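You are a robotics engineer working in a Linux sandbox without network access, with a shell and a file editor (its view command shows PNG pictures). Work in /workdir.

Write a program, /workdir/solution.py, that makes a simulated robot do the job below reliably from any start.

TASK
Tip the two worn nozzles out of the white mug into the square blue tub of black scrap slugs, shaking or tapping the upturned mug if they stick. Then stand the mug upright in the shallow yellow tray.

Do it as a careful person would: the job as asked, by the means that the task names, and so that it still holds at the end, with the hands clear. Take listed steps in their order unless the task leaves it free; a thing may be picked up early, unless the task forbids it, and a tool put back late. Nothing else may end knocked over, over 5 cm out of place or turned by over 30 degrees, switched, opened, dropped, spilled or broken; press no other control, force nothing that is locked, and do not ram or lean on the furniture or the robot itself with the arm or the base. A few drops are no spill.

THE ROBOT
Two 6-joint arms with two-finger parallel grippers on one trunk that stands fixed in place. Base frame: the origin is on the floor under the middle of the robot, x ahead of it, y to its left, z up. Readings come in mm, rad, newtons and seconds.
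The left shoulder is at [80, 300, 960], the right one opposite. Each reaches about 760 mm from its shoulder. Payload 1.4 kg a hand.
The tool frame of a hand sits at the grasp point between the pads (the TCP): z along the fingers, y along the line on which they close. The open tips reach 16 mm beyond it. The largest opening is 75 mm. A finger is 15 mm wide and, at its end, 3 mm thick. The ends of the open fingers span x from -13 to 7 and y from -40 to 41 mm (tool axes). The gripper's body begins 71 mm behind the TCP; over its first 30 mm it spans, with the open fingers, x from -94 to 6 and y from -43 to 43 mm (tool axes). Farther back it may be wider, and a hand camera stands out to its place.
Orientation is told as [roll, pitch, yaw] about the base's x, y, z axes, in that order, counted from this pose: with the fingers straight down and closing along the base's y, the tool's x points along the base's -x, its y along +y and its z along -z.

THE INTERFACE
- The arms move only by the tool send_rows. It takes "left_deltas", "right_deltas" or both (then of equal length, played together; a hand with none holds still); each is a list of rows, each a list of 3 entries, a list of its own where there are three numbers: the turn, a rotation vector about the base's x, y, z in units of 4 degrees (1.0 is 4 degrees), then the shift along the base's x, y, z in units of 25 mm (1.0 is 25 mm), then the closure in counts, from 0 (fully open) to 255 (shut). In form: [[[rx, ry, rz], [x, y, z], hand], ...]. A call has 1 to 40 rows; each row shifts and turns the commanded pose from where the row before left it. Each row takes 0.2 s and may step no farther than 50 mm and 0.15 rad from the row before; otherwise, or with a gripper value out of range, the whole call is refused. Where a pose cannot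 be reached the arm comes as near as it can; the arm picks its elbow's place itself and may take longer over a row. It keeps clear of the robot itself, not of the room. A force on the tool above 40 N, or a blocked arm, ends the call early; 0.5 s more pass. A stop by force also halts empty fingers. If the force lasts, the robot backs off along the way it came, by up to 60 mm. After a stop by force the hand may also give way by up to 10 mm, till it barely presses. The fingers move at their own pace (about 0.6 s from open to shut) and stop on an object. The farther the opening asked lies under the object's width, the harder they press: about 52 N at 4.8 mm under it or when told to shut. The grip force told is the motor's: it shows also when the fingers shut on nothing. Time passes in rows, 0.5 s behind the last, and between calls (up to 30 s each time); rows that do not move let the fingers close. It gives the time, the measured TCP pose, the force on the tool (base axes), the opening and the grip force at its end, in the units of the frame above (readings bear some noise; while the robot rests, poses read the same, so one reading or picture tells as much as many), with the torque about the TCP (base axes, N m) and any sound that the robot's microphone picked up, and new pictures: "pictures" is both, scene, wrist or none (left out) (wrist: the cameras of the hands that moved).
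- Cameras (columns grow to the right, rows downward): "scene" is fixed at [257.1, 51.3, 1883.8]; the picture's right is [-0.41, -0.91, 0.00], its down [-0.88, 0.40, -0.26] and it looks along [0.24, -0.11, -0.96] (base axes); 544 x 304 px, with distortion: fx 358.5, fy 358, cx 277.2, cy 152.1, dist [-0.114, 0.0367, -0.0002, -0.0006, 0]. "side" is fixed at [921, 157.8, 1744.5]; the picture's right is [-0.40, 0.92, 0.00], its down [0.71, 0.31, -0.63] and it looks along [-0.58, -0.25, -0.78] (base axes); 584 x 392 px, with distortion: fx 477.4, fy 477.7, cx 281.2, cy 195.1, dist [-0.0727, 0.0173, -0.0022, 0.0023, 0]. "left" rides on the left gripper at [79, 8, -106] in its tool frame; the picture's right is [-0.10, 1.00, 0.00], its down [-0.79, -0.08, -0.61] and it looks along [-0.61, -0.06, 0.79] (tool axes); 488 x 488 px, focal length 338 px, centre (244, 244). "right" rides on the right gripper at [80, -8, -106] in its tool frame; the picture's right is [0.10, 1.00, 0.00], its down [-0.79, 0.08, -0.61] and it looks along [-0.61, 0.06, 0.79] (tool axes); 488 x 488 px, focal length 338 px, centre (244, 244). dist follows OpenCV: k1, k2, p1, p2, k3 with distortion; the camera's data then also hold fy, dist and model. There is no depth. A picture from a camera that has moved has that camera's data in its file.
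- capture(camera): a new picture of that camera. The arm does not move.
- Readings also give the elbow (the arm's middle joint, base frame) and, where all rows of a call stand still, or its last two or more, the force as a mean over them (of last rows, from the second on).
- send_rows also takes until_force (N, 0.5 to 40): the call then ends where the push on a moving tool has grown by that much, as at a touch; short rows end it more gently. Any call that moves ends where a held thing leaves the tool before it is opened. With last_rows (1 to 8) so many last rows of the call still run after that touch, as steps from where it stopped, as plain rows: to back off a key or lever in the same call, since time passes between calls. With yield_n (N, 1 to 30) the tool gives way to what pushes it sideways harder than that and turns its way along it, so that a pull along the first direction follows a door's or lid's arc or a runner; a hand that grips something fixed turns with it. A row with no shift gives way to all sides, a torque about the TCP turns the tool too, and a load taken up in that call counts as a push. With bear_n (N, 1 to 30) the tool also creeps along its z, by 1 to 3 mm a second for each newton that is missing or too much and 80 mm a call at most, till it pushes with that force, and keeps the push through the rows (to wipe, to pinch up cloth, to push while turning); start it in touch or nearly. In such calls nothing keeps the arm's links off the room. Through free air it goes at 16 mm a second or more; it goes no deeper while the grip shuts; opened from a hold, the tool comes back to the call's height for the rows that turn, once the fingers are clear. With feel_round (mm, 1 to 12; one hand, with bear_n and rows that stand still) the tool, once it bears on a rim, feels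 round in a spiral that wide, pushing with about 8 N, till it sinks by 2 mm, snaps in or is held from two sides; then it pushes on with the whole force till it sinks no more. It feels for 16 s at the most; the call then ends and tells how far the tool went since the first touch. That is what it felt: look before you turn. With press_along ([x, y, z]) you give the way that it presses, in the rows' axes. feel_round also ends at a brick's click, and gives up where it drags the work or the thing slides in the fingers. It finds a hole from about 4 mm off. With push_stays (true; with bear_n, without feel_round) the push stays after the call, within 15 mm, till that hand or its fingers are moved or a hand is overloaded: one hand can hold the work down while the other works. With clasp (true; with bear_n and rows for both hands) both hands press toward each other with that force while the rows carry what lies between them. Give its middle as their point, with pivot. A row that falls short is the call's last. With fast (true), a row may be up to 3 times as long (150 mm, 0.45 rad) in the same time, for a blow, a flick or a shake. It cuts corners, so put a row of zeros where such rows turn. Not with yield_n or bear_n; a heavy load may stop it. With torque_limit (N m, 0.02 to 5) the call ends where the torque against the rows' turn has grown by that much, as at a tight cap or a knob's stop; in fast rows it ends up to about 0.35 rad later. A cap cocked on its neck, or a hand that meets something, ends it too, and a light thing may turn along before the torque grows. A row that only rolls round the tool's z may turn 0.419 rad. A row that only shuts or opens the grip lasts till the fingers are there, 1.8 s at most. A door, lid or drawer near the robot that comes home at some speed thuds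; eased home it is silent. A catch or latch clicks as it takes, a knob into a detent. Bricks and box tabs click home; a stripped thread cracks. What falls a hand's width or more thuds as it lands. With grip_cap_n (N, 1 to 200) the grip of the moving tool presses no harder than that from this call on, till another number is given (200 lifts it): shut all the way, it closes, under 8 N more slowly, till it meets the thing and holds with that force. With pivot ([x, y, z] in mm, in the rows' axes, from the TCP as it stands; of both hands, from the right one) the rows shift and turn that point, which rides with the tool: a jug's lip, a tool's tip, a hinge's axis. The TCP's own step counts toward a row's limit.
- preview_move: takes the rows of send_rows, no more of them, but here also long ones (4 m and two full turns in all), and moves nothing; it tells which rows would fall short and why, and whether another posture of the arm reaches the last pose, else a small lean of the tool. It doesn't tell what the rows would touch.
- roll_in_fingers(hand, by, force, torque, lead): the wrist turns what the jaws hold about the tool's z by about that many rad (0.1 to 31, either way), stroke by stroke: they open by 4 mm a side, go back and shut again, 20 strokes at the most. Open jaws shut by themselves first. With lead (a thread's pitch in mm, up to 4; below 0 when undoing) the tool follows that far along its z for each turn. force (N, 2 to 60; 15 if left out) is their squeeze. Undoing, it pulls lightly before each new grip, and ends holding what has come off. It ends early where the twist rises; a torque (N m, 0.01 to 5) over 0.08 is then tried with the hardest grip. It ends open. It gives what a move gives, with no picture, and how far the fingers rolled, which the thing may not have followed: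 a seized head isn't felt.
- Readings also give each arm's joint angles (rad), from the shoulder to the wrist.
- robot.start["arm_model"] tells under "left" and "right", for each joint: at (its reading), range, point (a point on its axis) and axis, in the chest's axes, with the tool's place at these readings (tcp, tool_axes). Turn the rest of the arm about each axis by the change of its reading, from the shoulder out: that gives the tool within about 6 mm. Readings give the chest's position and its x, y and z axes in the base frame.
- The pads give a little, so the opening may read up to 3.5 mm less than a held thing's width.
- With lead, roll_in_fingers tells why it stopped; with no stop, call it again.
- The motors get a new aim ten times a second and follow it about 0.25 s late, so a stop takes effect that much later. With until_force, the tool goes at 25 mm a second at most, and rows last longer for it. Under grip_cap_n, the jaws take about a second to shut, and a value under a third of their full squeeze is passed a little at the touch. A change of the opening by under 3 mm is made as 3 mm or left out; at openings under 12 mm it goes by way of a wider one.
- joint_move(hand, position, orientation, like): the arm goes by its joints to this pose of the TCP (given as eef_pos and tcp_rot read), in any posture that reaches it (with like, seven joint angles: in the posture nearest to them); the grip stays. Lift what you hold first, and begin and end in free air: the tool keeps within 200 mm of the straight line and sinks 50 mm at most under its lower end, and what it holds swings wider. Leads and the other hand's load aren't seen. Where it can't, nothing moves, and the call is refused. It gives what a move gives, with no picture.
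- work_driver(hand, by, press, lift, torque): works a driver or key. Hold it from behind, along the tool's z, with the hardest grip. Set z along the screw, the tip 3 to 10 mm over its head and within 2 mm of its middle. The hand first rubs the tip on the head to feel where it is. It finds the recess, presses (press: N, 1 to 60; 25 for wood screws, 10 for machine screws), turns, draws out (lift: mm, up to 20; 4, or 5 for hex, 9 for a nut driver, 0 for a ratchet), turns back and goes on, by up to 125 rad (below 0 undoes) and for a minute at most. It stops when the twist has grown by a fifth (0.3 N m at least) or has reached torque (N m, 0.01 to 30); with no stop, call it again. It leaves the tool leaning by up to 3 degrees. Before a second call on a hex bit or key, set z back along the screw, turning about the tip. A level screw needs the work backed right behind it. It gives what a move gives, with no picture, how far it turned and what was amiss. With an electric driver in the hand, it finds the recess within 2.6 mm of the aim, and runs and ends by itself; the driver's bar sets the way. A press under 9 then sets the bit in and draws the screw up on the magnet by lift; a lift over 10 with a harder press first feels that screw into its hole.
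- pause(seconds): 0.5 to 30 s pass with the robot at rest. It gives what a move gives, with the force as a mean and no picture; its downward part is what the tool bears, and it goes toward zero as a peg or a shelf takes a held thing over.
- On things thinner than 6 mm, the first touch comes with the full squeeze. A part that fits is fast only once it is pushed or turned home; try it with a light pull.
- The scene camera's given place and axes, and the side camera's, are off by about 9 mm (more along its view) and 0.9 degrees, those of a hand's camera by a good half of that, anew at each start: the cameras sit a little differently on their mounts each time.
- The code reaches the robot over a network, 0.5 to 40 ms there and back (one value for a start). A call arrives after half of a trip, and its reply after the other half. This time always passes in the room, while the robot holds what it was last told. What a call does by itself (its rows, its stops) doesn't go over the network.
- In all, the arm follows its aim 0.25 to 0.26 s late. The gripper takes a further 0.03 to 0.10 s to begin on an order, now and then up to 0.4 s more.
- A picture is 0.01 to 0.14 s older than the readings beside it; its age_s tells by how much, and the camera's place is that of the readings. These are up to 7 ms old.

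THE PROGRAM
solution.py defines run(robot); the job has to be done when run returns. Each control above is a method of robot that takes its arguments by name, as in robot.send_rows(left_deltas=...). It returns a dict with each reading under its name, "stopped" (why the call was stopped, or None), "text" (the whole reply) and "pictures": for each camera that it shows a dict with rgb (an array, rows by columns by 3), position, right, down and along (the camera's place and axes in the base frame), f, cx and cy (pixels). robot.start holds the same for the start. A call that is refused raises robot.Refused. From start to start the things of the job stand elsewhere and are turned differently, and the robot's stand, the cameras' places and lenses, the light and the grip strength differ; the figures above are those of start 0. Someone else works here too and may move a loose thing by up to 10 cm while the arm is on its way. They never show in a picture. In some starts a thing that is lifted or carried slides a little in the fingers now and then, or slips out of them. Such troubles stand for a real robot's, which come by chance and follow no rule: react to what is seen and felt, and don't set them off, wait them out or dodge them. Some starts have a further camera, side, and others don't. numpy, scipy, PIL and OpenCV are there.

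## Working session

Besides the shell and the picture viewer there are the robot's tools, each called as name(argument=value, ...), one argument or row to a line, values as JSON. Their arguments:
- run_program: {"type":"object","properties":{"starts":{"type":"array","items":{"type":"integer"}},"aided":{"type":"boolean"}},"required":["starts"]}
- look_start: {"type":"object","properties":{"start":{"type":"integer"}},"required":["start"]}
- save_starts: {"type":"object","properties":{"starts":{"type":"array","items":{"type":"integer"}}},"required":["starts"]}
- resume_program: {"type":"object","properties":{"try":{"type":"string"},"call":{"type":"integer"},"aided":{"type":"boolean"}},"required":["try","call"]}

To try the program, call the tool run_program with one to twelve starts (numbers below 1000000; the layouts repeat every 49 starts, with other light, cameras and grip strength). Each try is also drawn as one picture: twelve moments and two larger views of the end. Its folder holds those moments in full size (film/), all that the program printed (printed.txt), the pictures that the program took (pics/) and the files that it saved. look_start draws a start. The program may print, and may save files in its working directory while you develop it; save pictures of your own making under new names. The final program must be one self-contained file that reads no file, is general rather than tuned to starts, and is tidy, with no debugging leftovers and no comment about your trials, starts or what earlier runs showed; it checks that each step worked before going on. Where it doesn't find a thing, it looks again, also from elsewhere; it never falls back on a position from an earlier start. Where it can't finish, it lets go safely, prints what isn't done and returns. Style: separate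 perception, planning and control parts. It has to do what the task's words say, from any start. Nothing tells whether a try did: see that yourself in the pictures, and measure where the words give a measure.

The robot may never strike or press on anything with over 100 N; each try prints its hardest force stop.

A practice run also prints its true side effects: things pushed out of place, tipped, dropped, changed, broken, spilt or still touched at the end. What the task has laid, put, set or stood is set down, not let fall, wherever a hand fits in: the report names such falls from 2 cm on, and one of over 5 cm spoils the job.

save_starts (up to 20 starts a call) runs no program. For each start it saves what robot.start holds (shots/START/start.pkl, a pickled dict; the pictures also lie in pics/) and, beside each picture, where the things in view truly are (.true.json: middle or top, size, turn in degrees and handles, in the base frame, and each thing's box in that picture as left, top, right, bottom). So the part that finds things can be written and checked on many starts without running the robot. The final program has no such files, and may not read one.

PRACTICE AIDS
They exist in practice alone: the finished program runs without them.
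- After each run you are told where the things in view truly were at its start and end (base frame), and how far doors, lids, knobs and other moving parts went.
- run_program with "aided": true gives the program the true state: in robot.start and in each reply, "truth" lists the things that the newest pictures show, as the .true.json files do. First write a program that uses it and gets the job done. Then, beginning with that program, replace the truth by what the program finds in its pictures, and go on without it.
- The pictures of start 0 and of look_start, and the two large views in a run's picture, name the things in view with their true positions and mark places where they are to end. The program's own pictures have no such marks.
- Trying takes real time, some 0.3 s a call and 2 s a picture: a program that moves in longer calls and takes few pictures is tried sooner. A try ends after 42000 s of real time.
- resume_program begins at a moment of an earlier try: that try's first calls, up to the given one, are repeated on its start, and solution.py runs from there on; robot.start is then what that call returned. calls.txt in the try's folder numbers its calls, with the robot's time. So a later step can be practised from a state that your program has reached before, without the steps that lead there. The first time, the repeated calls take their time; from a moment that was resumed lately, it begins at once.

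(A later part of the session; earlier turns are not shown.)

```bash
cd /workdir; ls; ls dev; wc -l solution.py dev/p_*.py; cat dev/mk.sh
```

```text
__pycache__
dev
pics
runs
shots
solution.py
start0
v
a.py
b.py
c.py
cam.py
common.py
d.py
e.py
e1.py
e2.py
e3.py
e4.py
e5.py
e6.py
ex.sh
f.py
g.py
g.sh
h.py
kin.py
l.sh
lib0.py
m.py
mk.sh
p_ctrl.bak
p_ctrl.py
p_head.py
p_job.bak
p_job.py
p_log.py
p_perc.bak
p_perc.py
p_plan.bak
p_plan.py
quiet.py
s.py
sum.py
t1.py
t10.py
t11.py
t12.py
t13.py
t14.py
t15.py
t16.py
t17.py
t18.py
t19.py
t2.py
t20.py
t21.py
t22.py
t23.py
t24.py
t3.py
t4.py
t5.py
t6.py
t7.py
t8.py
t9.py
x1.py
x2.py
y1.py
y2.py
y3.py
y4.py
  1320 solution.py
   149 dev/p_ctrl.py
    74 dev/p_head.py
   344 dev/p_job.py
    63 dev/p_log.py
   473 dev/p_perc.py
   280 dev/p_plan.py
  2703 total
#!/bin/bash
# mk.sh [log [noside]]
cd /workdir/dev
cat p_head.py p_perc.py p_plan.py p_ctrl.py p_job.py > /workdir/solution.py
if [ "$1" = log ]; then cat p_log.py >> /workdir/solution.py; if [ -n "$2" ]; then echo "NOSIDE = True"; else echo "NOSIDE = False"; fi >> /workdir/solution.py; fi
python -m py_compile /workdir/solution.py
```

```bash
cd /workdir/dev; cat p_head.py; cat p_perc.py
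```

```text
"""Tip two nozzles out of a mug into a scrap tub, then stand the mug in a tray.

Perception fits the outlines of the three things to the pictures.  Planning finds a
pinch on the mug's wall, a pouring path and a place in the tray.  Control plays these
on the soft arms.  The job at the end ties them together and checks every step.
Lengths are in mm and angles in rad, in the base frame unless said otherwise.
"""
import re
from dataclasses import dataclass

import cv2
import numpy as np
from scipy.ndimage import maximum_filter
from scipy.optimize import least_squares
from scipy.spatial.transform import Rotation

UP = np.array([0.0, 0.0, 1.0])
FINGERS_DOWN = np.diag([-1.0, 1.0, -1.0])


class Trouble(Exception):
    """A step did not work."""


# ---------------------------------------------------------------- geometry

def unit(v):
    return v / np.maximum(np.linalg.norm(v, axis=-1, keepdims=True), 1e-9)


def turn(rotvec):
    return cv2.Rodrigues(np.asarray(rotvec, float))[0]


def rotvec_of(matrix):
    return Rotation.from_matrix(matrix).as_rotvec()


def heading(yaw):
    return np.stack([np.cos(yaw), np.sin(yaw), np.zeros_like(yaw)], -1)


@dataclass
class Pose:
    p: np.ndarray
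    R: np.ndarray

    @staticmethod
    def level(p, yaw=0.0):
        return Pose(np.array(p, float), turn(yaw * UP))

    @property
    def yaw(self):
        return np.arctan2(self.R[1, 0], self.R[0, 0])

    @property
    def tilt(self):
        return np.arccos(np.clip(self.R[2, 2], -1, 1))

    def __matmul__(self, other):
        return Pose(self.p + self.R @ other.p, self.R @ other.R)

    def inverse(self):
        return Pose(-self.R.T @ self.p, self.R.T)

    def shifted(self, shift):
        return Pose(self.p + shift, self.R)

    def place(self, points):
        return self.p + np.asarray(points, float) @ self.R.T

    def local(self, points):
        return (np.asarray(points, float) - self.p) @ self.R


# ---------------------------------------------------------------- perception

WORKSPACE_CENTRE = np.array([480.0, 0.0, 850.0])
WORKSPACE_HALF = np.array([330.0, 600.0, 250.0])
SCRAP_TOP = 16.0  # height of the scrap in the tub
BLOOM = 0.45  # pixels by which a bright or strongly coloured patch spreads over its edge
SURE, LIKELY = 0.62, 0.4  # merit of a fit that proves a thing anywhere, and one that is expected near by


class View:
    """One picture with its camera model and the channels that the shapes are found in."""

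    def __init__(self, name, picture):
        self.name = name
        self.fixed = name not in ("left", "right")
        axes = np.array([picture["right"], picture["down"], picture["along"]], float).T
        self.pose = Pose(np.array(picture["position"], float), Rotation.from_matrix(axes).as_matrix())
        self.focal = np.array([picture["f"], picture.get("fy", picture["f"])], float)
        self.centre = np.array([picture["cx"], picture["cy"]], float) - 0.5
        self.dist = np.array(picture.get("dist", np.zeros(5)), float)
        self.rgb = self._balanced(picture["rgb"].astype(np.float32))
        red, green, blue = cv2.split(cv2.GaussianBlur(self.rgb, (0, 0), 0.7))
        self.channel = {"white": (red + green + blue) / 3,
                        "blue": np.maximum(blue - (red + green) / 2, 0),
                        "yellow": np.maximum(np.minimum(red, green) - blue, 0)}
        self.purity = {colour: image / (self.channel["white"] + 8) for colour, image in self.channel.items()}

    @staticmethod
    def _balanced(rgb):
        """Take out the colour cast, judged from the bright, nearly grey pixels."""
        high, low = rgb.max(2), rgb.min(2)
        pale = (high - low < 0.3 * high) & (high > 0.45 * np.percentile(high, 99)) & (high < 250)
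        if pale.sum() < 500:
            return rgb
        cast = np.median(rgb[pale] / rgb[pale].mean(1, keepdims=True), axis=0)
        return rgb / cast.astype(np.float32)

    def project(self, points):
        """Pixels of points; those that the lens cannot see land far outside."""
        local = self.pose.local(points)
        depth = np.maximum(local[..., 2], 1.0)
        x, y = local[..., 0] / depth, local[..., 1] / depth
        r2 = x * x + y * y
        k1, k2, p1, p2, k3 = self.dist
        gain = np.where(r2 < 2.0, 1 + r2 * (k1 + r2 * (k2 + r2 * k3)), 5.0)
        lens = np.stack([x * gain + 2 * p1 * x * y + p2 * (r2 + 2 * x * x),
                         y * gain + p1 * (r2 + 2 * y * y) + 2 * p2 * x * y], -1)
        return np.clip(lens * self.focal + self.centre, -1e4, 1e4)

    def rays(self, pixels):
        plain = cv2.undistortPoints(((pixels - self.centre) / self.focal)[:, None], np.eye(3), self.dist)
        return unit(np.c_[plain[:, 0], np.ones(len(pixels))]) @ self.pose.R.T

    def mm_per_pixel(self, points):
        return np.maximum(self.pose.local(points)[..., 2], 20.0) / self.focal[0]

    def sample(self, image, points):
        """Values of a channel at a grid of points; nan where the picture ends."""
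        pixels = self.project(points).astype(np.float32)
        return cv2.remap(image, pixels, None, cv2.INTER_LINEAR,
                         borderMode=cv2.BORDER_CONSTANT, borderValue=np.nan)

    def contrast(self, colour, on, off, step):
        """By what factor (as a logarithm) a colour, blurred over `step` pixels, is stronger at `on` than at `off`."""
        image = np.log(cv2.GaussianBlur(self.channel[colour], (0, 0), 0.4 * step) + 8)
        return np.nan_to_num(self.sample(image, on) - self.sample(image, off))


class Vessel:
    """An open vessel, known by its rim, which runs round a rectangle with round corners."""

    def __init__(self, name, colour, half, corner, wall, height, symmetry):
        self.name, self.colour, self.half = name, colour, np.array(half)
        self.wall, self.height, self.symmetry = wall, height, symmetry
        angle = (np.arange(4)[:, None] + np.linspace(0, 1, 12)).ravel() * np.pi / 2
        away = np.c_[np.cos(angle), np.sin(angle), np.zeros(48)]
        side = np.repeat([[1, 1], [-1, 1], [-1, -1], [1, -1]], 12, axis=0)
        rim = np.c_[side * (self.half - corner), np.full(48, height)] + corner * away
        run = np.cumsum(np.linalg.norm(rim - np.roll(rim, 1, axis=0), axis=1) + 1e-6)
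        at = np.arange(56) * run[-1] / 56
        self.rim, self.away = (np.transpose([np.interp(at, run, c, period=run[-1]) for c in v.T])
                               for v in (rim, away))

    def outline(self, pose, eye):
        """Points on the rim's outer edge, and normals that lead off it across the line of sight."""
        points, away = pose.place(self.rim), self.away @ pose.R.T
        normals = unit(np.cross(np.cross(pose.R[:, 2], away), points - eye))
        return points, normals * np.where((normals * away).sum(1) < 0, -1, 1)[:, None]

    def edges(self, view, lines):
        """How steeply the rim's colour falls along each line; 1 is the least that counts."""
        profile = view.sample(view.channel[self.colour], lines)
        return np.nan_to_num((profile[:, :-4] - profile[:, 4:]) / (2.5 + 0.04 * profile[:, :-4]))


class Bin(Vessel):
    """A box of one strong colour, with a flange round its rim."""
    flange_depth = 4.0

    def outline(self, pose, eye):
        points, normals = super().outline(pose, eye)
        return points - self.flange_depth * np.outer(normals @ pose.R[:, 2] < 0, pose.R[:, 2]), normals

    def silhouette(self, view, pose):
        corners = view.project(pose.place(np.r_[self.rim, self.rim * [0.9, 0.9, 0]]))
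        return cv2.convexHull(corners.astype(np.float32))

    def patches(self, view):
        return (view.purity[self.colour] > 0.35).astype(np.uint8)

    def covers(self, view, pose):
        """How much of its colour in the picture, in square mm, the bin accounts for at a pose."""
        patches, hull = self.patches(view), [self.silhouette(view, pose).round().astype(np.int32)]
        mask = cv2.polylines(cv2.fillPoly(np.zeros_like(patches), hull, 1), hull, True, 1, thickness=3)
        return np.count_nonzero(patches & mask) * view.mm_per_pixel(pose.p) ** 2

    def coloured(self, view, points):
        return view.sample(view.purity[self.colour], points) > 0.25

    def edges(self, view, lines):
        return super().edges(view, lines) * self.coloured(view, lines[:, :-4])

    def evidence(self, view, points, normals, step):
        """Up to 1: how much each of some outlines looks like this rim, blurred over `step` pixels."""
        gap = normals * (0.8 + 0.6 * step) * view.mm_per_pixel(points)[..., None]
        drop = view.contrast(self.colour, points - 0.7 * gap, points + gap, step)
        return (self.coloured(view, points - 0.7 * gap) * np.tanh(drop / 0.4)).mean(1)


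class Mug(Vessel):
    """A mug, whose rim is a bright ring round its darker inside.  Its x points to the handle."""
    handle = np.array([[48, 0, 17], [57, 0, 22], [65, 0, 31], [70, 0, 42], [72, 0, 54],
                       [72, 0, 66], [67, 0, 76], [61, 0, 81], [55, 0, 83], [47, 0, 81]], float)

    def outline(self, pose, eye):
        points, normals = super().outline(pose, eye)
        return np.r_[points, points - self.wall * self.away @ pose.R.T], np.r_[normals, -normals]

    def evidence(self, view, points, normals, step):
        middle = (points + np.roll(points, points.shape[1] // 2, axis=1)) / 2
        gap = normals * (1.2 + 0.6 * step) * view.mm_per_pixel(points)[..., None]
        outer, inner = np.split(view.contrast(self.colour, middle, points + gap, step), 2, axis=1)
        return (np.tanh(inner / 0.12) + np.tanh(np.minimum(inner, outer) / 0.08)).mean(1) / 2


class HeldMug:
    """The mug as the hand that holds it sees it: flanks, foot and lip, as far as they are in sight."""

    def __init__(self, pose, view):
        self.shown = np.ones(60, bool)
        points = self.outline(pose, view.pose.p)[0]
        sight, handle = points - view.pose.p, pose.place(MUG.handle) - view.pose.p
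        share = np.minimum(handle @ sight.T / (sight ** 2).sum(1), 1)
        self.shown = np.linalg.norm(share[..., None] * sight - handle[:, None], axis=2).min(0) > 10
        self.shown &= np.all(np.abs(view.project(points) - view.centre) < view.centre - 6, axis=1)
        self.on_lip = (np.arange(60) >= 34)[self.shown]

    def outline(self, pose, eye):
        eye, radius, lip, foot = pose.local(eye), MUG.half[0], MUG.wall / 2, 4.0
        facing = np.arctan2(eye[1], eye[0])
        half = np.arccos(min(radius / np.hypot(eye[0], eye[1]), 1.0))

        def rounded_edge(angles, height, rounding, side):
            centres = heading(angles) * (radius - rounding) + height * UP
            normals = unit(np.cross(heading(angles + np.pi / 2), centres - eye))
            normals *= np.where(normals[:, 2:] * side < 0, -1, 1)
            return centres + rounding * normals, normals

        near = facing + half * np.linspace(-0.9, 0.9, 18)
        far = facing + np.linspace(1.2 * half, 2.7, 8) if eye[2] > MUG.height else near[-8:]
        flanks = heading(facing + np.repeat([-half, half], 10))
        parts = [(radius * flanks + np.outer(np.tile(np.linspace(10, 90, 10), 2), UP), flanks),
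                 rounded_edge(near[2:-2], foot, foot, -1), rounded_edge(np.r_[near, far], MUG.height - lip, lip, 1)]
        points, normals = (np.concatenate(part)[self.shown] for part in zip(*parts))
        return pose.place(points), normals @ pose.R.T

    def edges(self, view, lines):
        """The lip is lighter than what lies beyond it; elsewhere the ground may be lighter or darker."""
        profile = view.sample(view.channel["white"], lines)
        fall = np.nan_to_num((profile[:, :-4] - profile[:, 4:]) / (1.5 + 0.025 * profile[:, :-4]))
        return np.where(self.on_lip[:, None], fall, np.abs(fall))

    def evidence(self, view, points, normals, step):
        gap = normals * (1 + 0.6 * step) * view.mm_per_pixel(points)[..., None]
        fall = view.contrast("white", points - gap, points + gap, step)
        return np.tanh(np.where(self.on_lip, fall, np.abs(fall)) / 0.2).mean(1)


class Fingers:
    """The two dark fingertips as their own hand's camera sees them, in the tool's frame."""
    height = 0.0
    corners = np.array([[6.5, 11.1, -20], [6.5, 6.8, -9], [6.5, 2.4, 16], [6.5, 0, 16], [-5, 0, 16], [-26, 0, -12]])

    def __init__(self, gap):
        at = np.concatenate([k + (np.arange(n) + 0.5) / n for k, n in enumerate((6, 12, 2, 5, 14))])
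        side = np.transpose([np.interp(at, range(len(self.corners)), c) for c in self.corners.T])
        side, along = side + [0, gap / 2, 0], np.diff(self.corners, axis=0)[at.astype(int)]
        self.points = np.r_[side, side * [1, -1, 1]]
        self.along = np.r_[along, along * [-1, 1, -1]]

    def outline(self, pose, eye):
        points = pose.place(self.points)
        return points, unit(np.cross(points - eye, self.along @ pose.R.T))

    def edges(self, view, lines):
        profile = view.sample(view.channel["white"], lines)
        return np.nan_to_num((profile[:, 4:] - profile[:, :-4]) / (2.5 + 0.15 * profile[:, :-4]))

    def evidence(self, view, points, normals, step):
        gap = normals * (1 + step) * view.mm_per_pixel(points)[..., None]
        return np.tanh(view.contrast("white", points + gap, points - gap, step) / 0.3).mean(1)


TUB = Bin("tub", "blue", (78.8, 78.8), 10.5, 6.8, 70.0, np.pi / 2)
TRAY = Bin("tray", "yellow", (88.3, 68.3), 10.5, 6.3, 30.0, np.pi)
MUG = Mug("mug", "white", (39.0, 39.0), 39.0, 4.0, 95.0, 0.0)


@dataclass
class Sighting:
    """A fitted pose and how well the picture backs it."""
    pose: Pose
    support: float  # share of the outline that lies on edges
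    merit: float    # the same, averaged with how much the outline looks like the shape
    doubt: float    # mm by which the edges leave the place open


def match_edges(view, shape, pose, span):
    """For each outline point: how far out (mm) the picture's edge lies, and whether there is one."""
    points, normals = shape.outline(pose, view.pose.p)
    scale = view.mm_per_pixel(points)
    steps = np.arange(-span - 1.5, span + 1.6, 0.5)
    strength = shape.edges(view, points[:, None] + normals[:, None] * (scale[:, None] * steps)[..., None])
    before, here, after = strength[:, :-2], strength[:, 1:-1], strength[:, 2:]
    steps = steps[3:-3]
    merit = np.where((here >= before) & (here >= after) & (here > 1), np.sqrt(np.abs(here)), 0)
    best = np.argmax(merit / (1 + (steps / span) ** 2), axis=1)
    row = np.arange(len(points))
    a, b, c = before[row, best], here[row, best], after[row, best]
    offset = steps[best] + 0.25 * (c - a) / np.maximum(2 * b - a - c, 1e-6) - BLOOM
    return points, normals, offset * scale, merit[row, best] > 0


def fit_outline(view, shape, pose, slack, spans):
    """Move a shape onto the picture's edges.  `slack` is how far its shift, and its turn about its axes, may err."""
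    slack, moved = np.array(slack, float), np.zeros(6)
    for span in spans:
        points, normals, offset, found = match_edges(view, shape, pose, span)
        scale, pivot = view.mm_per_pixel(points), points.mean(0)
        design = np.c_[normals, np.cross(points - pivot, normals) @ pose.R] * slack / scale[:, None]
        wanted = np.where(found, offset / scale, 0)
        change = np.zeros(6)
        for width in np.geomspace(span, max(0.6, span / 5), 5):
            weight = found / (1 + ((wanted - design @ change) / width) ** 2) ** 2
            stiffness = design.T @ (design * weight[:, None]) + np.eye(6)
            change = np.linalg.solve(stiffness, design.T @ (weight * wanted) - moved)
        moved += change
        shift, rotation = (change * slack)[:3], turn(pose.R @ (change * slack)[3:])
        pose = Pose(pivot + shift + rotation @ (pose.p - pivot), rotation @ pose.R)
    support = np.mean(found & (np.abs(wanted - design @ change) < 1.2))
    spread = np.sqrt(np.diag(np.linalg.inv(stiffness))) * slack
    points, normals = shape.outline(pose, view.pose.p)
    evidence = shape.evidence(view, points[None], normals, 1.5)[0]
    return Sighting(pose, support, (support + evidence) / 2, np.linalg.norm(spread[:3]))


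def candidates(view, shape, poses, plane, reach, step):
    """The likeliest of some poses, shifted within a plane over a grid of `step` pixels."""
    pitch = step * view.mm_per_pixel(poses[0].place(shape.height * UP))
    axis = np.arange(-reach, reach + pitch, pitch)
    shifts = np.stack(np.meshgrid(axis, axis), -1).reshape(-1, 2) @ plane
    scores = []
    for pose in poses:
        points, normals = (v[::2] for v in shape.outline(pose, view.pose.p))
        parts = np.array_split(shifts, 1 + len(shifts) // 8000)
        scores.append(np.concatenate([shape.evidence(view, points + s[:, None], normals, step) for s in parts]))
    best, which = np.max(scores, axis=0), np.argmax(scores, axis=0)
    peaks = np.flatnonzero(best == maximum_filter(best.reshape(len(axis), -1), 5).ravel())
    return [(best[k], poses[which[k]].shifted(shifts[k])) for k in peaks]


def best_fit(view, shape, found, step, slack):
    """Fit the few best candidates and keep the one that the picture backs most."""
    spans = [max(2, round(share * step)) for share in (2, 1.5, 1, 0.7, 0.5, 0)]
    fits = [fit_outline(view, shape, pose, slack, spans) for _, pose in sorted(found, key=lambda c: -c[0])[:5]]
    return max(fits, key=lambda sighting: sighting.merit)


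def grid_step(view, shape, centre):
    return max(1.0, shape.half[0] / 15 / view.mm_per_pixel(centre + shape.height * UP))


def search(view, shape, centre, reach, rise=0.0):
    """The best fit of an upright vessel within `reach` of `centre`, whose level may be off by `rise`."""
    step, sight = grid_step(view, shape, centre), centre - view.pose.p
    layers = int(np.ceil(10 * rise / max(-sight[2], 100)))
    found = []
    for layer in range(-layers, layers + 1):
        middle = centre + sight * layer / max(layers, 1) * rise / max(-sight[2], 100)
        poses = [Pose.level(middle, yaw) for yaw in np.arange(0, shape.symmetry + 1e-6, np.pi / 18)]
        found += candidates(view, shape, poses, np.eye(3)[:2], reach, step)
    lean = 0.015 if view.fixed else 0.08
    return best_fit(view, shape, found, step, [30, 30, max(rise, 0.3), lean, lean, 0.2])


def track(view, shape, pose, reach):
    """The best fit of a vessel that is within `reach` of a known pose."""
    step = grid_step(view, shape, pose.p)
    found = candidates(view, shape, [pose], view.pose.R.T[:2], reach, step)
    return best_fit(view, shape, found, step, [reach, reach, reach, 0.05, 0.05, 0.1])


def search_leaning(view, centre, reach):
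    """The best fit of a mug that leans on something near `centre`."""
    step = 1.5 * grid_step(view, MUG, centre)
    turns = [turn(tilt * heading(way)) for tilt in (0.25, 0.45, 0.65) for way in np.arange(0, 6.2, np.pi / 5)]
    poses = [Pose(centre + (MUG.height + 5) * UP - MUG.height * R[:, 2], R) for R in turns]
    found = candidates(view, MUG, poses, np.eye(3)[:2], reach, step)
    return best_fit(view, MUG, found, step, [30, 30, 20, 0.2, 0.2, 0.01])


def search_by_colour(view, shape):
    """Fits of a bin at an unknown level: each patch of its colour is put as far off as its size tells."""
    patches = cv2.findContours(shape.patches(view), cv2.RETR_EXTERNAL, cv2.CHAIN_APPROX_SIMPLE)[0]
    for patch in sorted(patches, key=cv2.contourArea)[-5:]:
        moments = cv2.moments(cv2.convexHull(patch))
        if moments["m00"] < 200:
            continue
        ray = view.rays(np.array([[moments["m10"], moments["m01"]]]) / moments["m00"])[0]
        area = cv2.contourArea(shape.silhouette(view, Pose.level(view.pose.p + 1000 * ray - shape.height / 2 * UP)))
        centre = view.pose.p + 1000 * np.sqrt(area / moments["m00"]) * ray - shape.height / 2 * UP
        if ray[2] < -0.2 and np.all(np.abs(centre - WORKSPACE_CENTRE) < WORKSPACE_HALF):
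            yield search(view, shape, centre, 40, rise=0.08 * (view.pose.p[2] - centre[2]))


def find_mount(view, tool, gap):
    """The hand camera's pose in the tool's frame, from where it sees the fingertips; None if it doesn't."""
    fingers = Fingers(gap)
    poses = [tool.shifted(depth * view.pose.R[:, 2]) for depth in range(-24, 25, 4)]
    found = candidates(view, fingers, poses, view.pose.R.T[:2], 16, 3)
    fit = best_fit(view, fingers, found, 3, [6, 6, 6, 0.012, 0.012, 0.012])
    return fit.pose.inverse() @ view.pose if fit.support > 0.8 else None


def held_at(held, depth, pivot=0.0):
    """A hold after the mug has slid along its axis to another depth and turned about the closing line."""
    return Pose(np.zeros(3), turn([0, pivot, 0])) @ held @ Pose.level((depth - depth_of(held)) * UP)


def depth_of(held):
    """How far the tool lies under the held mug's rim."""
    return MUG.height - held.inverse().p[2]


def find_held(view, tool, held, depths):
    """The mug in the fingers, at one of some depths; in doubt, it has turned the least."""
    fits = [track(view, MUG, tool @ held_at(held, min(depths) + 8), 20)] if min(depths) < 0 else []
    for band in np.array_split(depths, 1 + len(depths) // 12):
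        for pivot in np.radians(np.arange(-20, 21, 4)):
            poses = [tool @ held_at(held, depth, pivot) for depth in band]
            shape = HeldMug(poses[len(poses) // 2], view)
            points, normals = (np.array(part) for part in zip(*(shape.outline(pose, view.pose.p) for pose in poses)))
            likeliest = poses[np.argmax(shape.evidence(view, points, normals, 4))]
            fits.append(fit_outline(view, shape, likeliest, [3, 3, 3, 0.05, 0.05, 0.001], (16, 12, 8, 5, 3, 2)))
    return max(fits, key=lambda fit: fit.merit - 0.7 * np.linalg.norm(fit.pose.R[:, 2] - (tool @ held).R[:, 2]))


def handle_scores(view, foot, yaws):
    """For each yaw, how much a bright handle stands out from a mug that stands at `foot`."""
    image = np.log(view.channel["white"] + 8)
    arc = MUG.handle[3:]
    turns = Rotation.from_rotvec(np.outer(yaws, UP)).as_matrix().transpose(0, 2, 1)
    points, along = foot.place(arc @ turns), np.gradient(arc, axis=0) @ turns @ foot.R.T
    aside = unit(np.cross(along, points - view.pose.p)) * (8 + 2 * view.mm_per_pixel(points))[..., None]
    middle = view.sample(image, points)
    stands_out = np.minimum(middle - view.sample(image, points + aside), middle - view.sample(image, points - aside))
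    sight = foot.local(points[:, :, None] + unit(view.pose.p - points)[:, :, None] * np.arange(5, 130, 10)[:, None])
    hidden = ((np.hypot(sight[..., 0], sight[..., 1]) < MUG.half[0]) & (sight[..., 2] < MUG.height)).any(2)
    return np.where(hidden | np.isnan(stands_out), 0.2, np.tanh(np.maximum(stands_out, -0.03) / 0.12)).mean(1)


def warmth_in(view, tub, fingers):
    """How warm the colours are on the scrap in the tub, at one pixel a mm; nan where the fingers hide it."""
    red, green, blue = cv2.split(cv2.GaussianBlur(view.rgb, (0, 0), 2.0))
    warmth = (red - blue) / ((red + green + blue) / 3 + 10)
    for finger in np.split(fingers, 2):
        hull = cv2.convexHull(view.project(finger).astype(np.int32))
        cv2.polylines(cv2.fillPoly(warmth, [hull], np.nan), [hull], True, np.nan, thickness=20)
    axis = np.arange(-69.0, 70.0)
    return view.sample(warmth, tub.place(np.dstack([*np.meshgrid(axis, axis), np.full((len(axis),) * 2, SCRAP_TOP)])))


def count_nozzles(warmth, before):
    """0, 1 or 2: nozzles are warmer in colour than the slugs, or cover what was blue; two spread farther than one."""
    before = np.zeros_like(warmth) if before is None else before
    scrap = np.nanpercentile(before, 99.5)
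    before = min((np.rot90(before, k) for k in range(4)), key=lambda turned: np.nanmean(np.abs(turned - warmth)))
    was_blue = maximum_filter(np.nan_to_num(before, nan=scrap), 13) < scrap - 0.2
    patches = warmth > scrap + np.where(was_blue, -0.1, 0.04)
    patches = cv2.morphologyEx(patches.astype(np.uint8), cv2.MORPH_OPEN, np.ones((5, 5), np.uint8))
    if not patches.any():
        return 0
    return 1 if 2 * cv2.minEnclosingCircle(cv2.findNonZero(patches))[1] < 35 else 2


class Bench:
    """Where the things stand, in the frame of the first camera that shows any of them."""

    def __init__(self):
        self.level = None
        self.poses = {}
        self.shifts = {}

    def complete(self):
        return len(self.poses) == 3

    def add(self, view):
        """Take in what a new view shows, after lining it up with what is known."""
        bins = {}
        for shape in (TUB, TRAY):
            fits = [fit for fit in search_by_colour(view, shape) if fit.support > 0.75]
            if fits:
                bins[shape] = max(fits, key=lambda fit: fit.merit)
        if bins:
            level = np.average([f.pose.p[2] for f in bins.values()], weights=[f.doubt ** -2 for f in bins.values()])
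            feet = {shape: search(view, shape, on_level(view, fit.pose, shape, level), 20).pose
                    for shape, fit in bins.items()}
            self.level = level if self.level is None else self.level
            known = [self.poses[shape].p - foot.p for shape, foot in feet.items() if shape in self.poses]
            shift = np.mean(known, axis=0) if known else (self.level - level) * UP
            if view.fixed:
                self.shifts[view.name] = shift
            view.pose = view.pose.shifted(shift)
            for shape, foot in feet.items():
                self.poses.setdefault(shape, Pose.level(foot.p + shift, foot.yaw))
        if self.level is not None:
            for shape in (TUB, TRAY, MUG):
                if shape not in self.poses:
                    self.look_for(shape, [view], np.r_[WORKSPACE_CENTRE[:2], self.level], 480, SURE)

    def lined_up(self, views):
        """Those views of fixed cameras whose error is known, with that error taken out."""
        views = [view for view in views if view.name in self.shifts]
        for view in views:
            view.pose = view.pose.shifted(self.shifts[view.name])
        return views

    def look_for(self, shape, views, centre, reach, least):
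        """Note where the view that shows a thing best has it; False if none shows it well enough."""
        fits = [search(view, shape, centre, reach) for view in views]
        fits = [fit for fit in fits if fit.merit > least and fit.doubt < 4]
        if fits:
            pose = max(fits, key=lambda fit: min(fit.merit, 0.8)).pose
            self.poses[shape] = Pose.level(np.r_[pose.p[:2], centre[2]], pose.yaw)
        return bool(fits)

    def follow(self, shape, views):
        """Note a bin's new place if it has been moved.  What hides a part of it can fake an edge, but no colour."""
        known = self.poses[shape]
        poses = [fit.pose for fit in (search(view, shape, known.p, 130) for view in views) if fit.merit > LIKELY]
        gains = [sum(shape.covers(view, pose) - shape.covers(view, known) for view in views) for pose in poses]
        if max(gains, default=0) < 400:
            return False
        pose = poses[np.argmax(gains)]
        self.poses[shape] = Pose.level(np.r_[pose.p[:2], known.p[2]], pose.yaw)
        return True


def on_level(view, pose, shape, level):
    """Where a vessel would stand on `level` for its rim to show at the same place in the view."""
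    sight = pose.place(shape.height * UP) - view.pose.p
    return pose.p + sight * (level - pose.p[2]) / sight[2]
```

```bash
cd /workdir/dev; cat p_plan.py; cat p_ctrl.py
```

```text
# ---------------------------------------------------------------- planning

MUG_WEIGHT = 3.4      # N, roughly; the arm's readings correct the rest
TRAY_FLOOR = 4.0      # thickness of the tray's bottom
HOVER = 42.0          # height of the tool over the mug's rim at which the fingertips are clear of it
MARGIN = 36.0         # room kept under the hand and the mug, for what the readings don't show
SKIM = 20.0           # room kept under the upright mug, which is carried low
UPRIGHT = np.radians(10)  # a mug tilted by less stands, or comes to stand when it is let go
TOOL = Pose.level(np.zeros(3))

# Pinches on the mug's wall, firmest first: the fingers' pitch in degrees, the tool's depth under
# the rim and its place ahead of the mug's middle, so that the flat fingers sit well in the curve.
PINCHES = [(60, 31, 4), (55, 28, 6), (50, 24, 8), (45, 19, 7), (40, 13, 6), (33, 9, 6)]

# Balls (centre, radius) that cover the hand, in the tool's frame, and the mug, in its own.
HAND_BALLS = np.array([[x, y, z, 7] for x in (0, -90) for y in (-37, 37) for z in (-60, -88)]
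                      + [[0, y, 10, 8] for y in (-38, 0, 38)]
                      + [[-46, 0, -115, 30], [-46, 0, -175, 30], [82, 0, -118, 24]], float)
MUG_BALLS = np.r_[np.c_[MUG.rim[::4], np.zeros(14)], np.c_[MUG.rim[::4, :2], np.zeros((14, 2))],
                  np.c_[MUG.handle[1::2], np.full(5, 8.0)]]


class Chain:
    """The kinematics of one arm; joint vectors leave out its fixed third joint."""
    MOVING = [0, 1, 3, 4, 5, 6]

    def __init__(self, start, side):
        model = start["arm_model"][side]
        chest = Pose(np.array(start["chest position"], float), np.array(start["chest axes"], float).T)
        self.outward = 1 if side == "left" else -1
        self.zero = np.array(model["at"])[self.MOVING]
        self.points = chest.place(np.array(model["point"])[self.MOVING])
        self.axes = unit(np.array(model["axis"])[self.MOVING] @ chest.R.T)
        self.rest = chest @ Pose(np.array(model["tcp"], float),
                                 Rotation.from_matrix(np.array(model["tool_axes"]).T).as_matrix())
        self.low, self.high = np.array(model["range"])[self.MOVING].T + [[0.09], [-0.09]]
        self.low[2], self.low[4], self.high[4] = np.radians([27, 18, 162])  # off the singular postures
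        self.easy = np.radians([0, 20, 90, 30, 90, 0])
        self.bend = TOOL  # how the hand truly lies against its readings

    def frames(self, q):
        """The tool's pose, and a point and the direction of each joint's axis."""
        link, points, axes = Pose(np.zeros(3), np.eye(3)), [], []
        for point, axis, angle in zip(self.points, self.axes, q - self.zero):
            points.append(link.p + link.R @ point)
            axes.append(link.R @ axis)
            spin = turn(axis * angle)
            link = link @ Pose(point - spin @ point, spin)
        return link @ self.rest @ self.bend, np.array(points), np.array(axes)

    def tool(self, q):
        return self.frames(q)[0]

    def azimuth(self, point):
        way = point - self.points[0]
        return np.arctan2(way[1], way[0])

    def solve(self, residual, q):
        """The joints near q, within their range, that make the residual least."""
        start = np.clip(q, self.low + 1e-4, self.high - 1e-4)
        return least_squares(residual, start, bounds=(self.low, self.high), ftol=1e-4, xtol=1e-5, max_nfev=60).x

    def nearest(self, pose, q, lever=200.0, tip=TOOL):
        """The joints that bring the tool, or a `tip` fixed to it, nearest to a pose, and how far off it stays."""
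        def error(joints):
            at = self.tool(joints) @ tip
            return np.r_[at.p - pose.p, lever * rotvec_of(at.R @ pose.R.T)]
        q = self.solve(error, q)
        return q, np.linalg.norm(error(q))

    def raised(self, q, height):
        return self.nearest(self.tool(q).shifted(height * UP), q, lever=60)[0]

    def reaches(self, *poses):
        return all(self.nearest(pose, self.easy)[1] < 1 for pose in poses)

    def line(self, q, goal, lever=200.0, tip=TOOL):
        """Joints along a straight move."""
        start, path = self.tool(q) @ tip, []
        shift, spin = goal.p - start.p, rotvec_of(goal.R @ start.R.T)
        count = 1 + int(max(np.linalg.norm(shift) / 25, np.linalg.norm(spin) / 0.15))
        for share in np.arange(1, count + 1) / count:
            wanted = Pose(start.p + share * shift, turn(share * spin) @ start.R)
            q = self.nearest(wanted, q, lever, tip)[0]
            if np.linalg.norm((self.tool(q) @ tip).p - wanted.p) > 12:
                raise Trouble("a straight move leaves the arm's reach")
            path.append(q)
        return path


@dataclass
class Ground:
    """The bench and what stands on it, as heights for the hand and the held mug to stay above."""
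    level: float
    things: dict

    def gaps(self, chain, q, held=None):
        """The free height under each ball of the hand, the wrist and the mug."""
        tool, joints, _ = chain.frames(q)
        centres = np.r_[tool.place(HAND_BALLS[:, :3]), joints[3:4]]
        radii = np.r_[HAND_BALLS[:, 3], 40]
        if held is not None:
            centres, radii = np.r_[centres, (tool @ held).place(MUG_BALLS[:, :3])], np.r_[radii, MUG_BALLS[:, 3]]
        top = np.full(len(centres), self.level)
        for shape, pose in self.things.items():
            outside = np.linalg.norm(np.maximum(np.abs(pose.local(centres)[:, :2]) - shape.half, 0), axis=1)
            top = np.maximum(top, self.level + shape.height - 1.5 * np.maximum(outside - 0.6 * radii - 20, 0))
        return centres[:, 2] - radii - top


def route(chain, ground, start, goal, held=None):
    """Joints from start to goal, raised wherever the direct way passes too low."""
    count = 2 + int(np.abs(goal - start).max() / 0.08)
    ends = [min(MARGIN, ground.gaps(chain, q, held).min()) for q in (start, goal)]
    path = []
    for k, q in enumerate(np.linspace(start, goal, count + 1)[1:-1], 1):
        lack = min(MARGIN, ends[0] + 8 * k, ends[1] + 8 * (count - k)) - ground.gaps(chain, q, held).min()
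        if lack > 0:
            q = chain.raised(q, lack)
        if ground.gaps(chain, q, held).min() < min(ends) - 12:
            raise Trouble("there is no clear way for the hand")
        path.append(q)
    return path + [goal]


def pitched(pitch, yaw):
    """The tool pointing `pitch` below a heading, with its camera underneath."""
    return turn(yaw * UP) @ turn([0, pitch - np.pi / 2, 0]) @ FINGERS_DOWN


def park_joints(chain, level, tucked=False):
    """Up and out of the cameras' way: to the side, or drawn in over the shoulder."""
    place = [170, 20 * chain.outward, 330] if tucked else [240, 150 * chain.outward, 200]
    point = np.r_[chain.points[0][:2], level] + place
    return chain.nearest(Pose(point, pitched(0.6 if tucked else 1.1, chain.azimuth(point))), chain.easy)[0]


@dataclass
class Viewpoint:
    distance: float
    steepness: float
    swing: float = 0.0  # round the target, from the side of the arm's shoulder
    roll: float = 0.0   # of the hand
    aside: float = 0.3  # of the target from the picture's middle, away from the fingers


def look_joints(chain, ground, mount, target, viewpoint):
    """Joints that show `target` to the hand's camera."""
    back = (np.sin(viewpoint.steepness) * UP
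            - np.cos(viewpoint.steepness) * heading(chain.azimuth(target) + viewpoint.swing))
    aim = np.array([0, -np.sin(viewpoint.aside), np.cos(viewpoint.aside)])

    def residual(q):
        camera = chain.tool(q) @ mount
        off = camera.p - target - viewpoint.distance * back
        return np.r_[off - 0.6 * (off @ back) * back, 1000 * (unit(camera.local(target)) - aim),
                     20 * (q[5] - viewpoint.roll), 10 * np.minimum(ground.gaps(chain, q) - 1.5 * MARGIN, 0)]
    return chain.solve(residual, np.r_[-chain.azimuth(target), chain.easy[1:5], viewpoint.roll])


def pinch(yaw, pitch, depth, ahead):
    """The tool in the mug's frame, astride the wall on its left, which stays on top while the mug pours."""
    across = (MUG.half[0] - MUG.wall / 2 - 1.5) * heading(yaw + np.pi / 2)
    return Pose(across + ahead * heading(yaw) + (MUG.height - depth) * UP, pitched(np.radians(pitch), yaw))


def hovering(hold):
    """The tool over a pinch, in the mug's frame."""
    return Pose(np.r_[hold.p[:2], MUG.height + HOVER], hold.R)


def plan_pinch(chain, ground, mug, pouring):
    """The firmest pinch, clear of the handle, from which the rest of the job can be done."""
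    straight = chain.azimuth(mug.p + [0, MUG.half[0], 0]) - mug.yaw
    for style in PINCHES:
        for yaw in straight + np.radians([0, 15, -15, 30, -30, 50, -50]):
            hold = pinch(yaw, *style)
            farther = (mug @ hold).shifted(12 * heading(mug.yaw + yaw))
            if np.cos(yaw + np.pi / 2) > np.cos(np.radians(48)) or not chain.reaches(farther, mug @ hovering(hold)):
                continue
            held = hold.inverse()
            if plan_stand(chain, ground, held, spare=18)[1] and (not pouring or plan_pour(chain, ground, held)):
                return hold
            break
    raise Trouble("no hold on the mug lets the arm reach both tub and tray")


def lip_of(mug):
    """The lowest point of a tilted mug's rim, and the level direction in which it pours."""
    axis = mug.R[:, 2]
    return mug.place(MUG.height * UP) + MUG.half[0] * unit(axis * axis[2] - UP), unit(axis * [1, 1, 0])


def plan_pour(chain, ground, held):
    """Joints that tip the mug from half tilted to upturned, with its lip low over the tub; None if there are none."""
    tub = ground.things[TUB].p
    rim = ground.level + TUB.height

    def miss(mug):
        lip, way = lip_of(mug)
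        return (lip + 25 * way - tub)[:2]

    def tipped(tilt, near, stiffness):
        """The joints for one tilt, or None if they leave the lip off the tub or anything too low."""
        care = np.interp(np.degrees(tilt), [55, 95], [0.25, 1.0])  # nothing slides out before the mug is level

        def residual(q):
            mug = chain.tool(q) @ held
            return np.r_[800 * (mug.tilt - tilt), care * miss(mug), 0.2 * (lip_of(mug)[0][2] - rim),
                         stiffness * (q - near), 4 * np.minimum(ground.gaps(chain, q, held) - MARGIN, 0)]
        q = chain.solve(residual, near)
        mug = chain.tool(q) @ held
        good = (care * np.linalg.norm(miss(mug)) < 20 and abs(mug.tilt - tilt) < 0.05
                and lip_of(mug)[0][2] < rim + 110 and ground.gaps(chain, q, held).min() > MARGIN - 5)
        return q if good else None

    seed = np.r_[-chain.azimuth(tub) - 0.2, np.radians([55, 70, -75, 55, -112])]
    for last in range(135, 114, -5):
        path = [tipped(np.radians(last), seed, 10)]
        for tilt in range(last - 5, 54, -5):
            if path[0] is not None:
                path.insert(0, tipped(np.radians(tilt), path[0], 70))
        if path[0] is not None:
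            return path
    return None


def room_in_tray(tray, mug):
    """How far the mug's body and the low part of its handle are from the tray's walls."""
    inside = TRAY.half - TRAY.wall
    body = inside - np.abs(tray.local(mug.p)[:2]) - MUG.half[0]
    handle = inside - np.abs(tray.local(mug.place(MUG.handle[1]))[:2]) - 9
    return min(body.min(), handle.min())


def clear_of(shape, things, mug):
    """How far the mug's body is outside a bin."""
    return np.linalg.norm(np.maximum(np.abs(things[shape].local(mug.p)[:2]) - shape.half, 0)) - MUG.half[0]


def carried(ground, mug):
    """The upright mug over its place, just high enough to pass over the tray's rim."""
    return Pose.level(np.r_[mug.p[:2], ground.level + TRAY.height + SKIM], mug.yaw)


def plan_stand(chain, ground, held, spare=0.0):
    """The mug's pose in the tray, and whether the arm has it nearly upright there with `spare` mm to go.

    Of the places in reach it is the one that leaves the mug most room; with none in reach it is the nearest.
    """
    tray = ground.things[TRAY]
    tool = held.inverse()
    straight = chain.azimuth(tray.p + [0, MUG.half[0], 0]) - np.arctan2(tool.R[1, 2], tool.R[0, 2])
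    options = []
    for swing in np.radians([0, 12, -12, 24, -24]):
        for x in range(-36, 37, 6):
            for y in range(-15, 16, 3):
                mug = Pose.level(tray.place([x, y, TRAY_FLOOR]), straight + swing)
                room = room_in_tray(tray, mug)
                if room > 12:
                    options.append((min(room, 21) - 0.05 * np.hypot(x, y) - 5 * abs(swing), mug))
    nearest, limit = None, np.inf
    for _, mug in sorted(options, key=lambda option: -option[0]):
        distance = np.linalg.norm((mug.p - chain.points[0])[:2])
        if distance < limit:
            farther = carried(ground, mug).shifted(spare * heading(chain.azimuth(mug.p)))
            if chain.nearest(farther, chain.easy, lever=80, tip=held)[1] < 6:
                return mug, True
            nearest, limit = mug, distance - 1
    return nearest, False


def plan_carry(ground, start, place):
    """Poses of the mug, a short step apart, straight up and then straight to above a place."""
    count = 1 + int((np.linalg.norm((place.p - start.p)[:2]) + 40) / 50)
    spin = (place.yaw - start.yaw + np.pi) % (2 * np.pi) - np.pi
    return [carried(ground, Pose.level(start.p + share * (place.p - start.p), start.yaw + share * spin))
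            for share in np.linspace(1, 0, count)[::-1]]


# ---------------------------------------------------------------- control

JOINT_STIFFNESS = 1000.0 * np.array([80, 80, 80, 10, 10, 10])  # N mm per rad
OPEN, ASTRIDE, SHUT = 0, 100, 255
WALL_GAP = (1.5, 16.0)  # openings at which the fingers hold the mug's wall
TIPS_GAP = 5.5          # under this they span so little of its curve that only their tips are on it


class Arm:
    """One arm: plays joint paths as rows and allows for the give of its soft joints."""

    def __init__(self, robot, side):
        self.robot, self.side = robot, side
        self.chain = Chain(robot.start, side)
        self.closure, self.load, self.held = OPEN, 0.0, None
        self._read(robot.start)
        self._resync()
        self.mount, self.calibrated = None, False
        self._view(robot.start)

    @property
    def tool(self):
        return self.reading @ self.chain.bend

    @property
    def tip(self):
        """What straight moves steer: the mug while it is held, else the tool."""
        return TOOL if self.held is None else self.held

    @property
    def place(self):
        return self.tool @ self.tip

    def _view(self, reply):
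        """The hand camera's picture; the first one that shows the fingertips well tells how the camera sits."""
        view = View(self.side, reply["pictures"][self.side])
        if not self.calibrated and self.held is None:
            mount = find_mount(view, self.reading, self.gap)
            self.calibrated = mount is not None
            self.mount = mount or self.reading.inverse() @ view.pose
        view.pose = self.tool @ self.mount
        return view

    def _read(self, reply):
        rotation = Rotation.from_euler("xyz", reply[f"{self.side}_tcp_rot"]).as_matrix() @ FINGERS_DOWN
        self.reading = Pose(np.array(reply[f"{self.side}_eef_pos"], float), rotation)
        self.joints = np.array(reply[f"{self.side}_joint angles"])[Chain.MOVING]
        self.gap = reply[f"{self.side}_finger_gap"]

    def _resync(self):
        self.sent, self.aim, self.command, self.trim = self.reading, self.joints, self.joints, np.zeros(3)

    def _against_sag(self, q, load):
        """The joints to ask for so that the loaded arm comes to rest at q."""
        if self.held is None:
            return q
        tool, points, axes = self.chain.frames(q)
        torque = load * np.cross(axes, (tool @ self.held).place(0.45 * MUG.height * UP) - points)[:, 2]
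        return np.clip(q + torque / JOINT_STIFFNESS, self.chain.low - 0.07, self.chain.high + 0.07)

    def _paced(self, path, speed):
        """The path resampled to one point a row, easing in and out."""
        fine = np.concatenate([np.linspace(a, b, 5)[:-1] for a, b in zip(path, path[1:])] + [path[-1:]])
        tools = [self.chain.tool(q) for q in fine]
        cost = [max(np.linalg.norm(b.p - a.p) / 40, np.linalg.norm(rotvec_of(b.R @ a.R.T)) / 0.13,
                    np.abs(step).max() / 0.2, 1e-6) for a, b, step in zip(tools, tools[1:], np.diff(fine, axis=0))]
        run = np.r_[0, np.cumsum(cost)]
        count = int(np.ceil(run[-1] / speed)) + 2
        pace = np.minimum(np.minimum(np.arange(1, count + 1), np.arange(count, 0, -1)), 3)
        return list(np.transpose([np.interp(np.cumsum(pace) / pace.sum() * run[-1], run, q) for q in fine.T]))

    def _play(self, commands, **options):
        """Send one row for each joint vector; raise Trouble if the arm is stopped or falls well short."""
        while commands:
            poses = [self.sent] + [self.chain.tool(q) @ self.chain.bend.inverse() for q in commands[:40]]
            rows = [[(np.degrees(rotvec_of(b.R @ a.R.T)) / 4).tolist(), ((b.p - a.p) / 25).tolist(), self.closure]
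                    for a, b in zip(poses, poses[1:])]
            try:
                reply = self.robot.send_rows(**{f"{self.side}_deltas": rows}, **options)
            except self.robot.Refused as refusal:
                self.aim = self.joints
                raise Trouble(f"a move was refused ({refusal})")
            self._read(reply)
            short = re.search(r"out of reach.*?row (\d+).*?short by ([\d.]+) mm and ([\d.]+) rad", reply["text"])
            if reply["stopped"] or short and (float(short[2]) > 3 or float(short[3]) > 0.1):
                self._resync()
                raise Trouble(f"the {self.side} arm did not finish a move: {reply['stopped'] or short[0]}")
            played = int(short[1]) if short else len(rows)
            self.sent, self.command, commands = poses[played], commands[played - 1], commands[played:]

    def follow(self, path, speed=0.8, load=None, rest=1):
        """Go along a joint path, while the weight borne changes to `load`, and rest for some rows."""
        load = self.load if load is None else load
        loads = np.linspace(self.load, load, len(path) + 1)[1:]
        commands = self._paced([self.command] + [self._against_sag(q, w) for q, w in zip(path, loads)], speed)
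        self.aim, self.load = path[-1], load
        self._play(commands + commands[-1:] * rest)

    def travel(self, ground, joints, speed=0.8):
        self.trim = np.zeros(3)
        self.follow(route(self.chain, ground, self.aim, joints, self.held), speed)

    def move(self, goal, speed=0.5, load=None):
        """Straight to a pose; a held mug may tilt a little where that adds to the arm's reach."""
        lever = 200 if self.held is None else 60
        self.follow(self.chain.line(self.aim, goal.shifted(self.trim), lever, self.tip), speed, load)

    def settle(self, goal, speed=0.5, aside=2.5, under=12.0, over=12.0):
        """Move straight to a pose and aim off until the readings are no farther aside, under or over it than told."""
        self.move(goal, speed)
        for _ in range(3):
            off = self.place.p - goal.p
            off *= [np.linalg.norm(off[:2]) > aside] * 2 + [not -under < off[2] < over]
            if not off.any():
                break
            self.trim = np.clip(self.trim - 0.6 * off, -20, 20)
            self.move(goal, speed)

    def rise(self, height, speed=0.5):
        """Straight up; the hand may turn where the wrist is at its limit."""
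        self.trim = np.zeros(3)
        self.follow(self.chain.line(self.aim, self.tool.shifted(height * UP), lever=20), speed)

    def shake(self, stroke):
        """Jerk the hand up by `stroke` and down again, a few times."""
        low, high = self.command, self.chain.raised(self.command, stroke)
        self._play([high, high, low, low] * 4 + [low] * 3, fast=True)

    def grip(self, closure):
        self.closure = closure
        self._play([self.command] * 4)

    def holding(self):
        return self.held is not None and WALL_GAP[0] < self.gap < WALL_GAP[1]

    def by_the_tips(self):
        return self.gap < TIPS_GAP

    def look(self):
        return self._view(self.robot.capture(camera=self.side))

    def level_by(self, seen):
        """Correct the hand's bend so that a thing it saw is upright; give the shift and turn of all that it saw."""
        before = self.tool
        upright = turn(np.cross(seen.R[:, 2], UP))
        self.chain.bend = Pose(np.zeros(3), self.reading.R.T @ upright @ before.R)
        return self.tool @ before.inverse()
```

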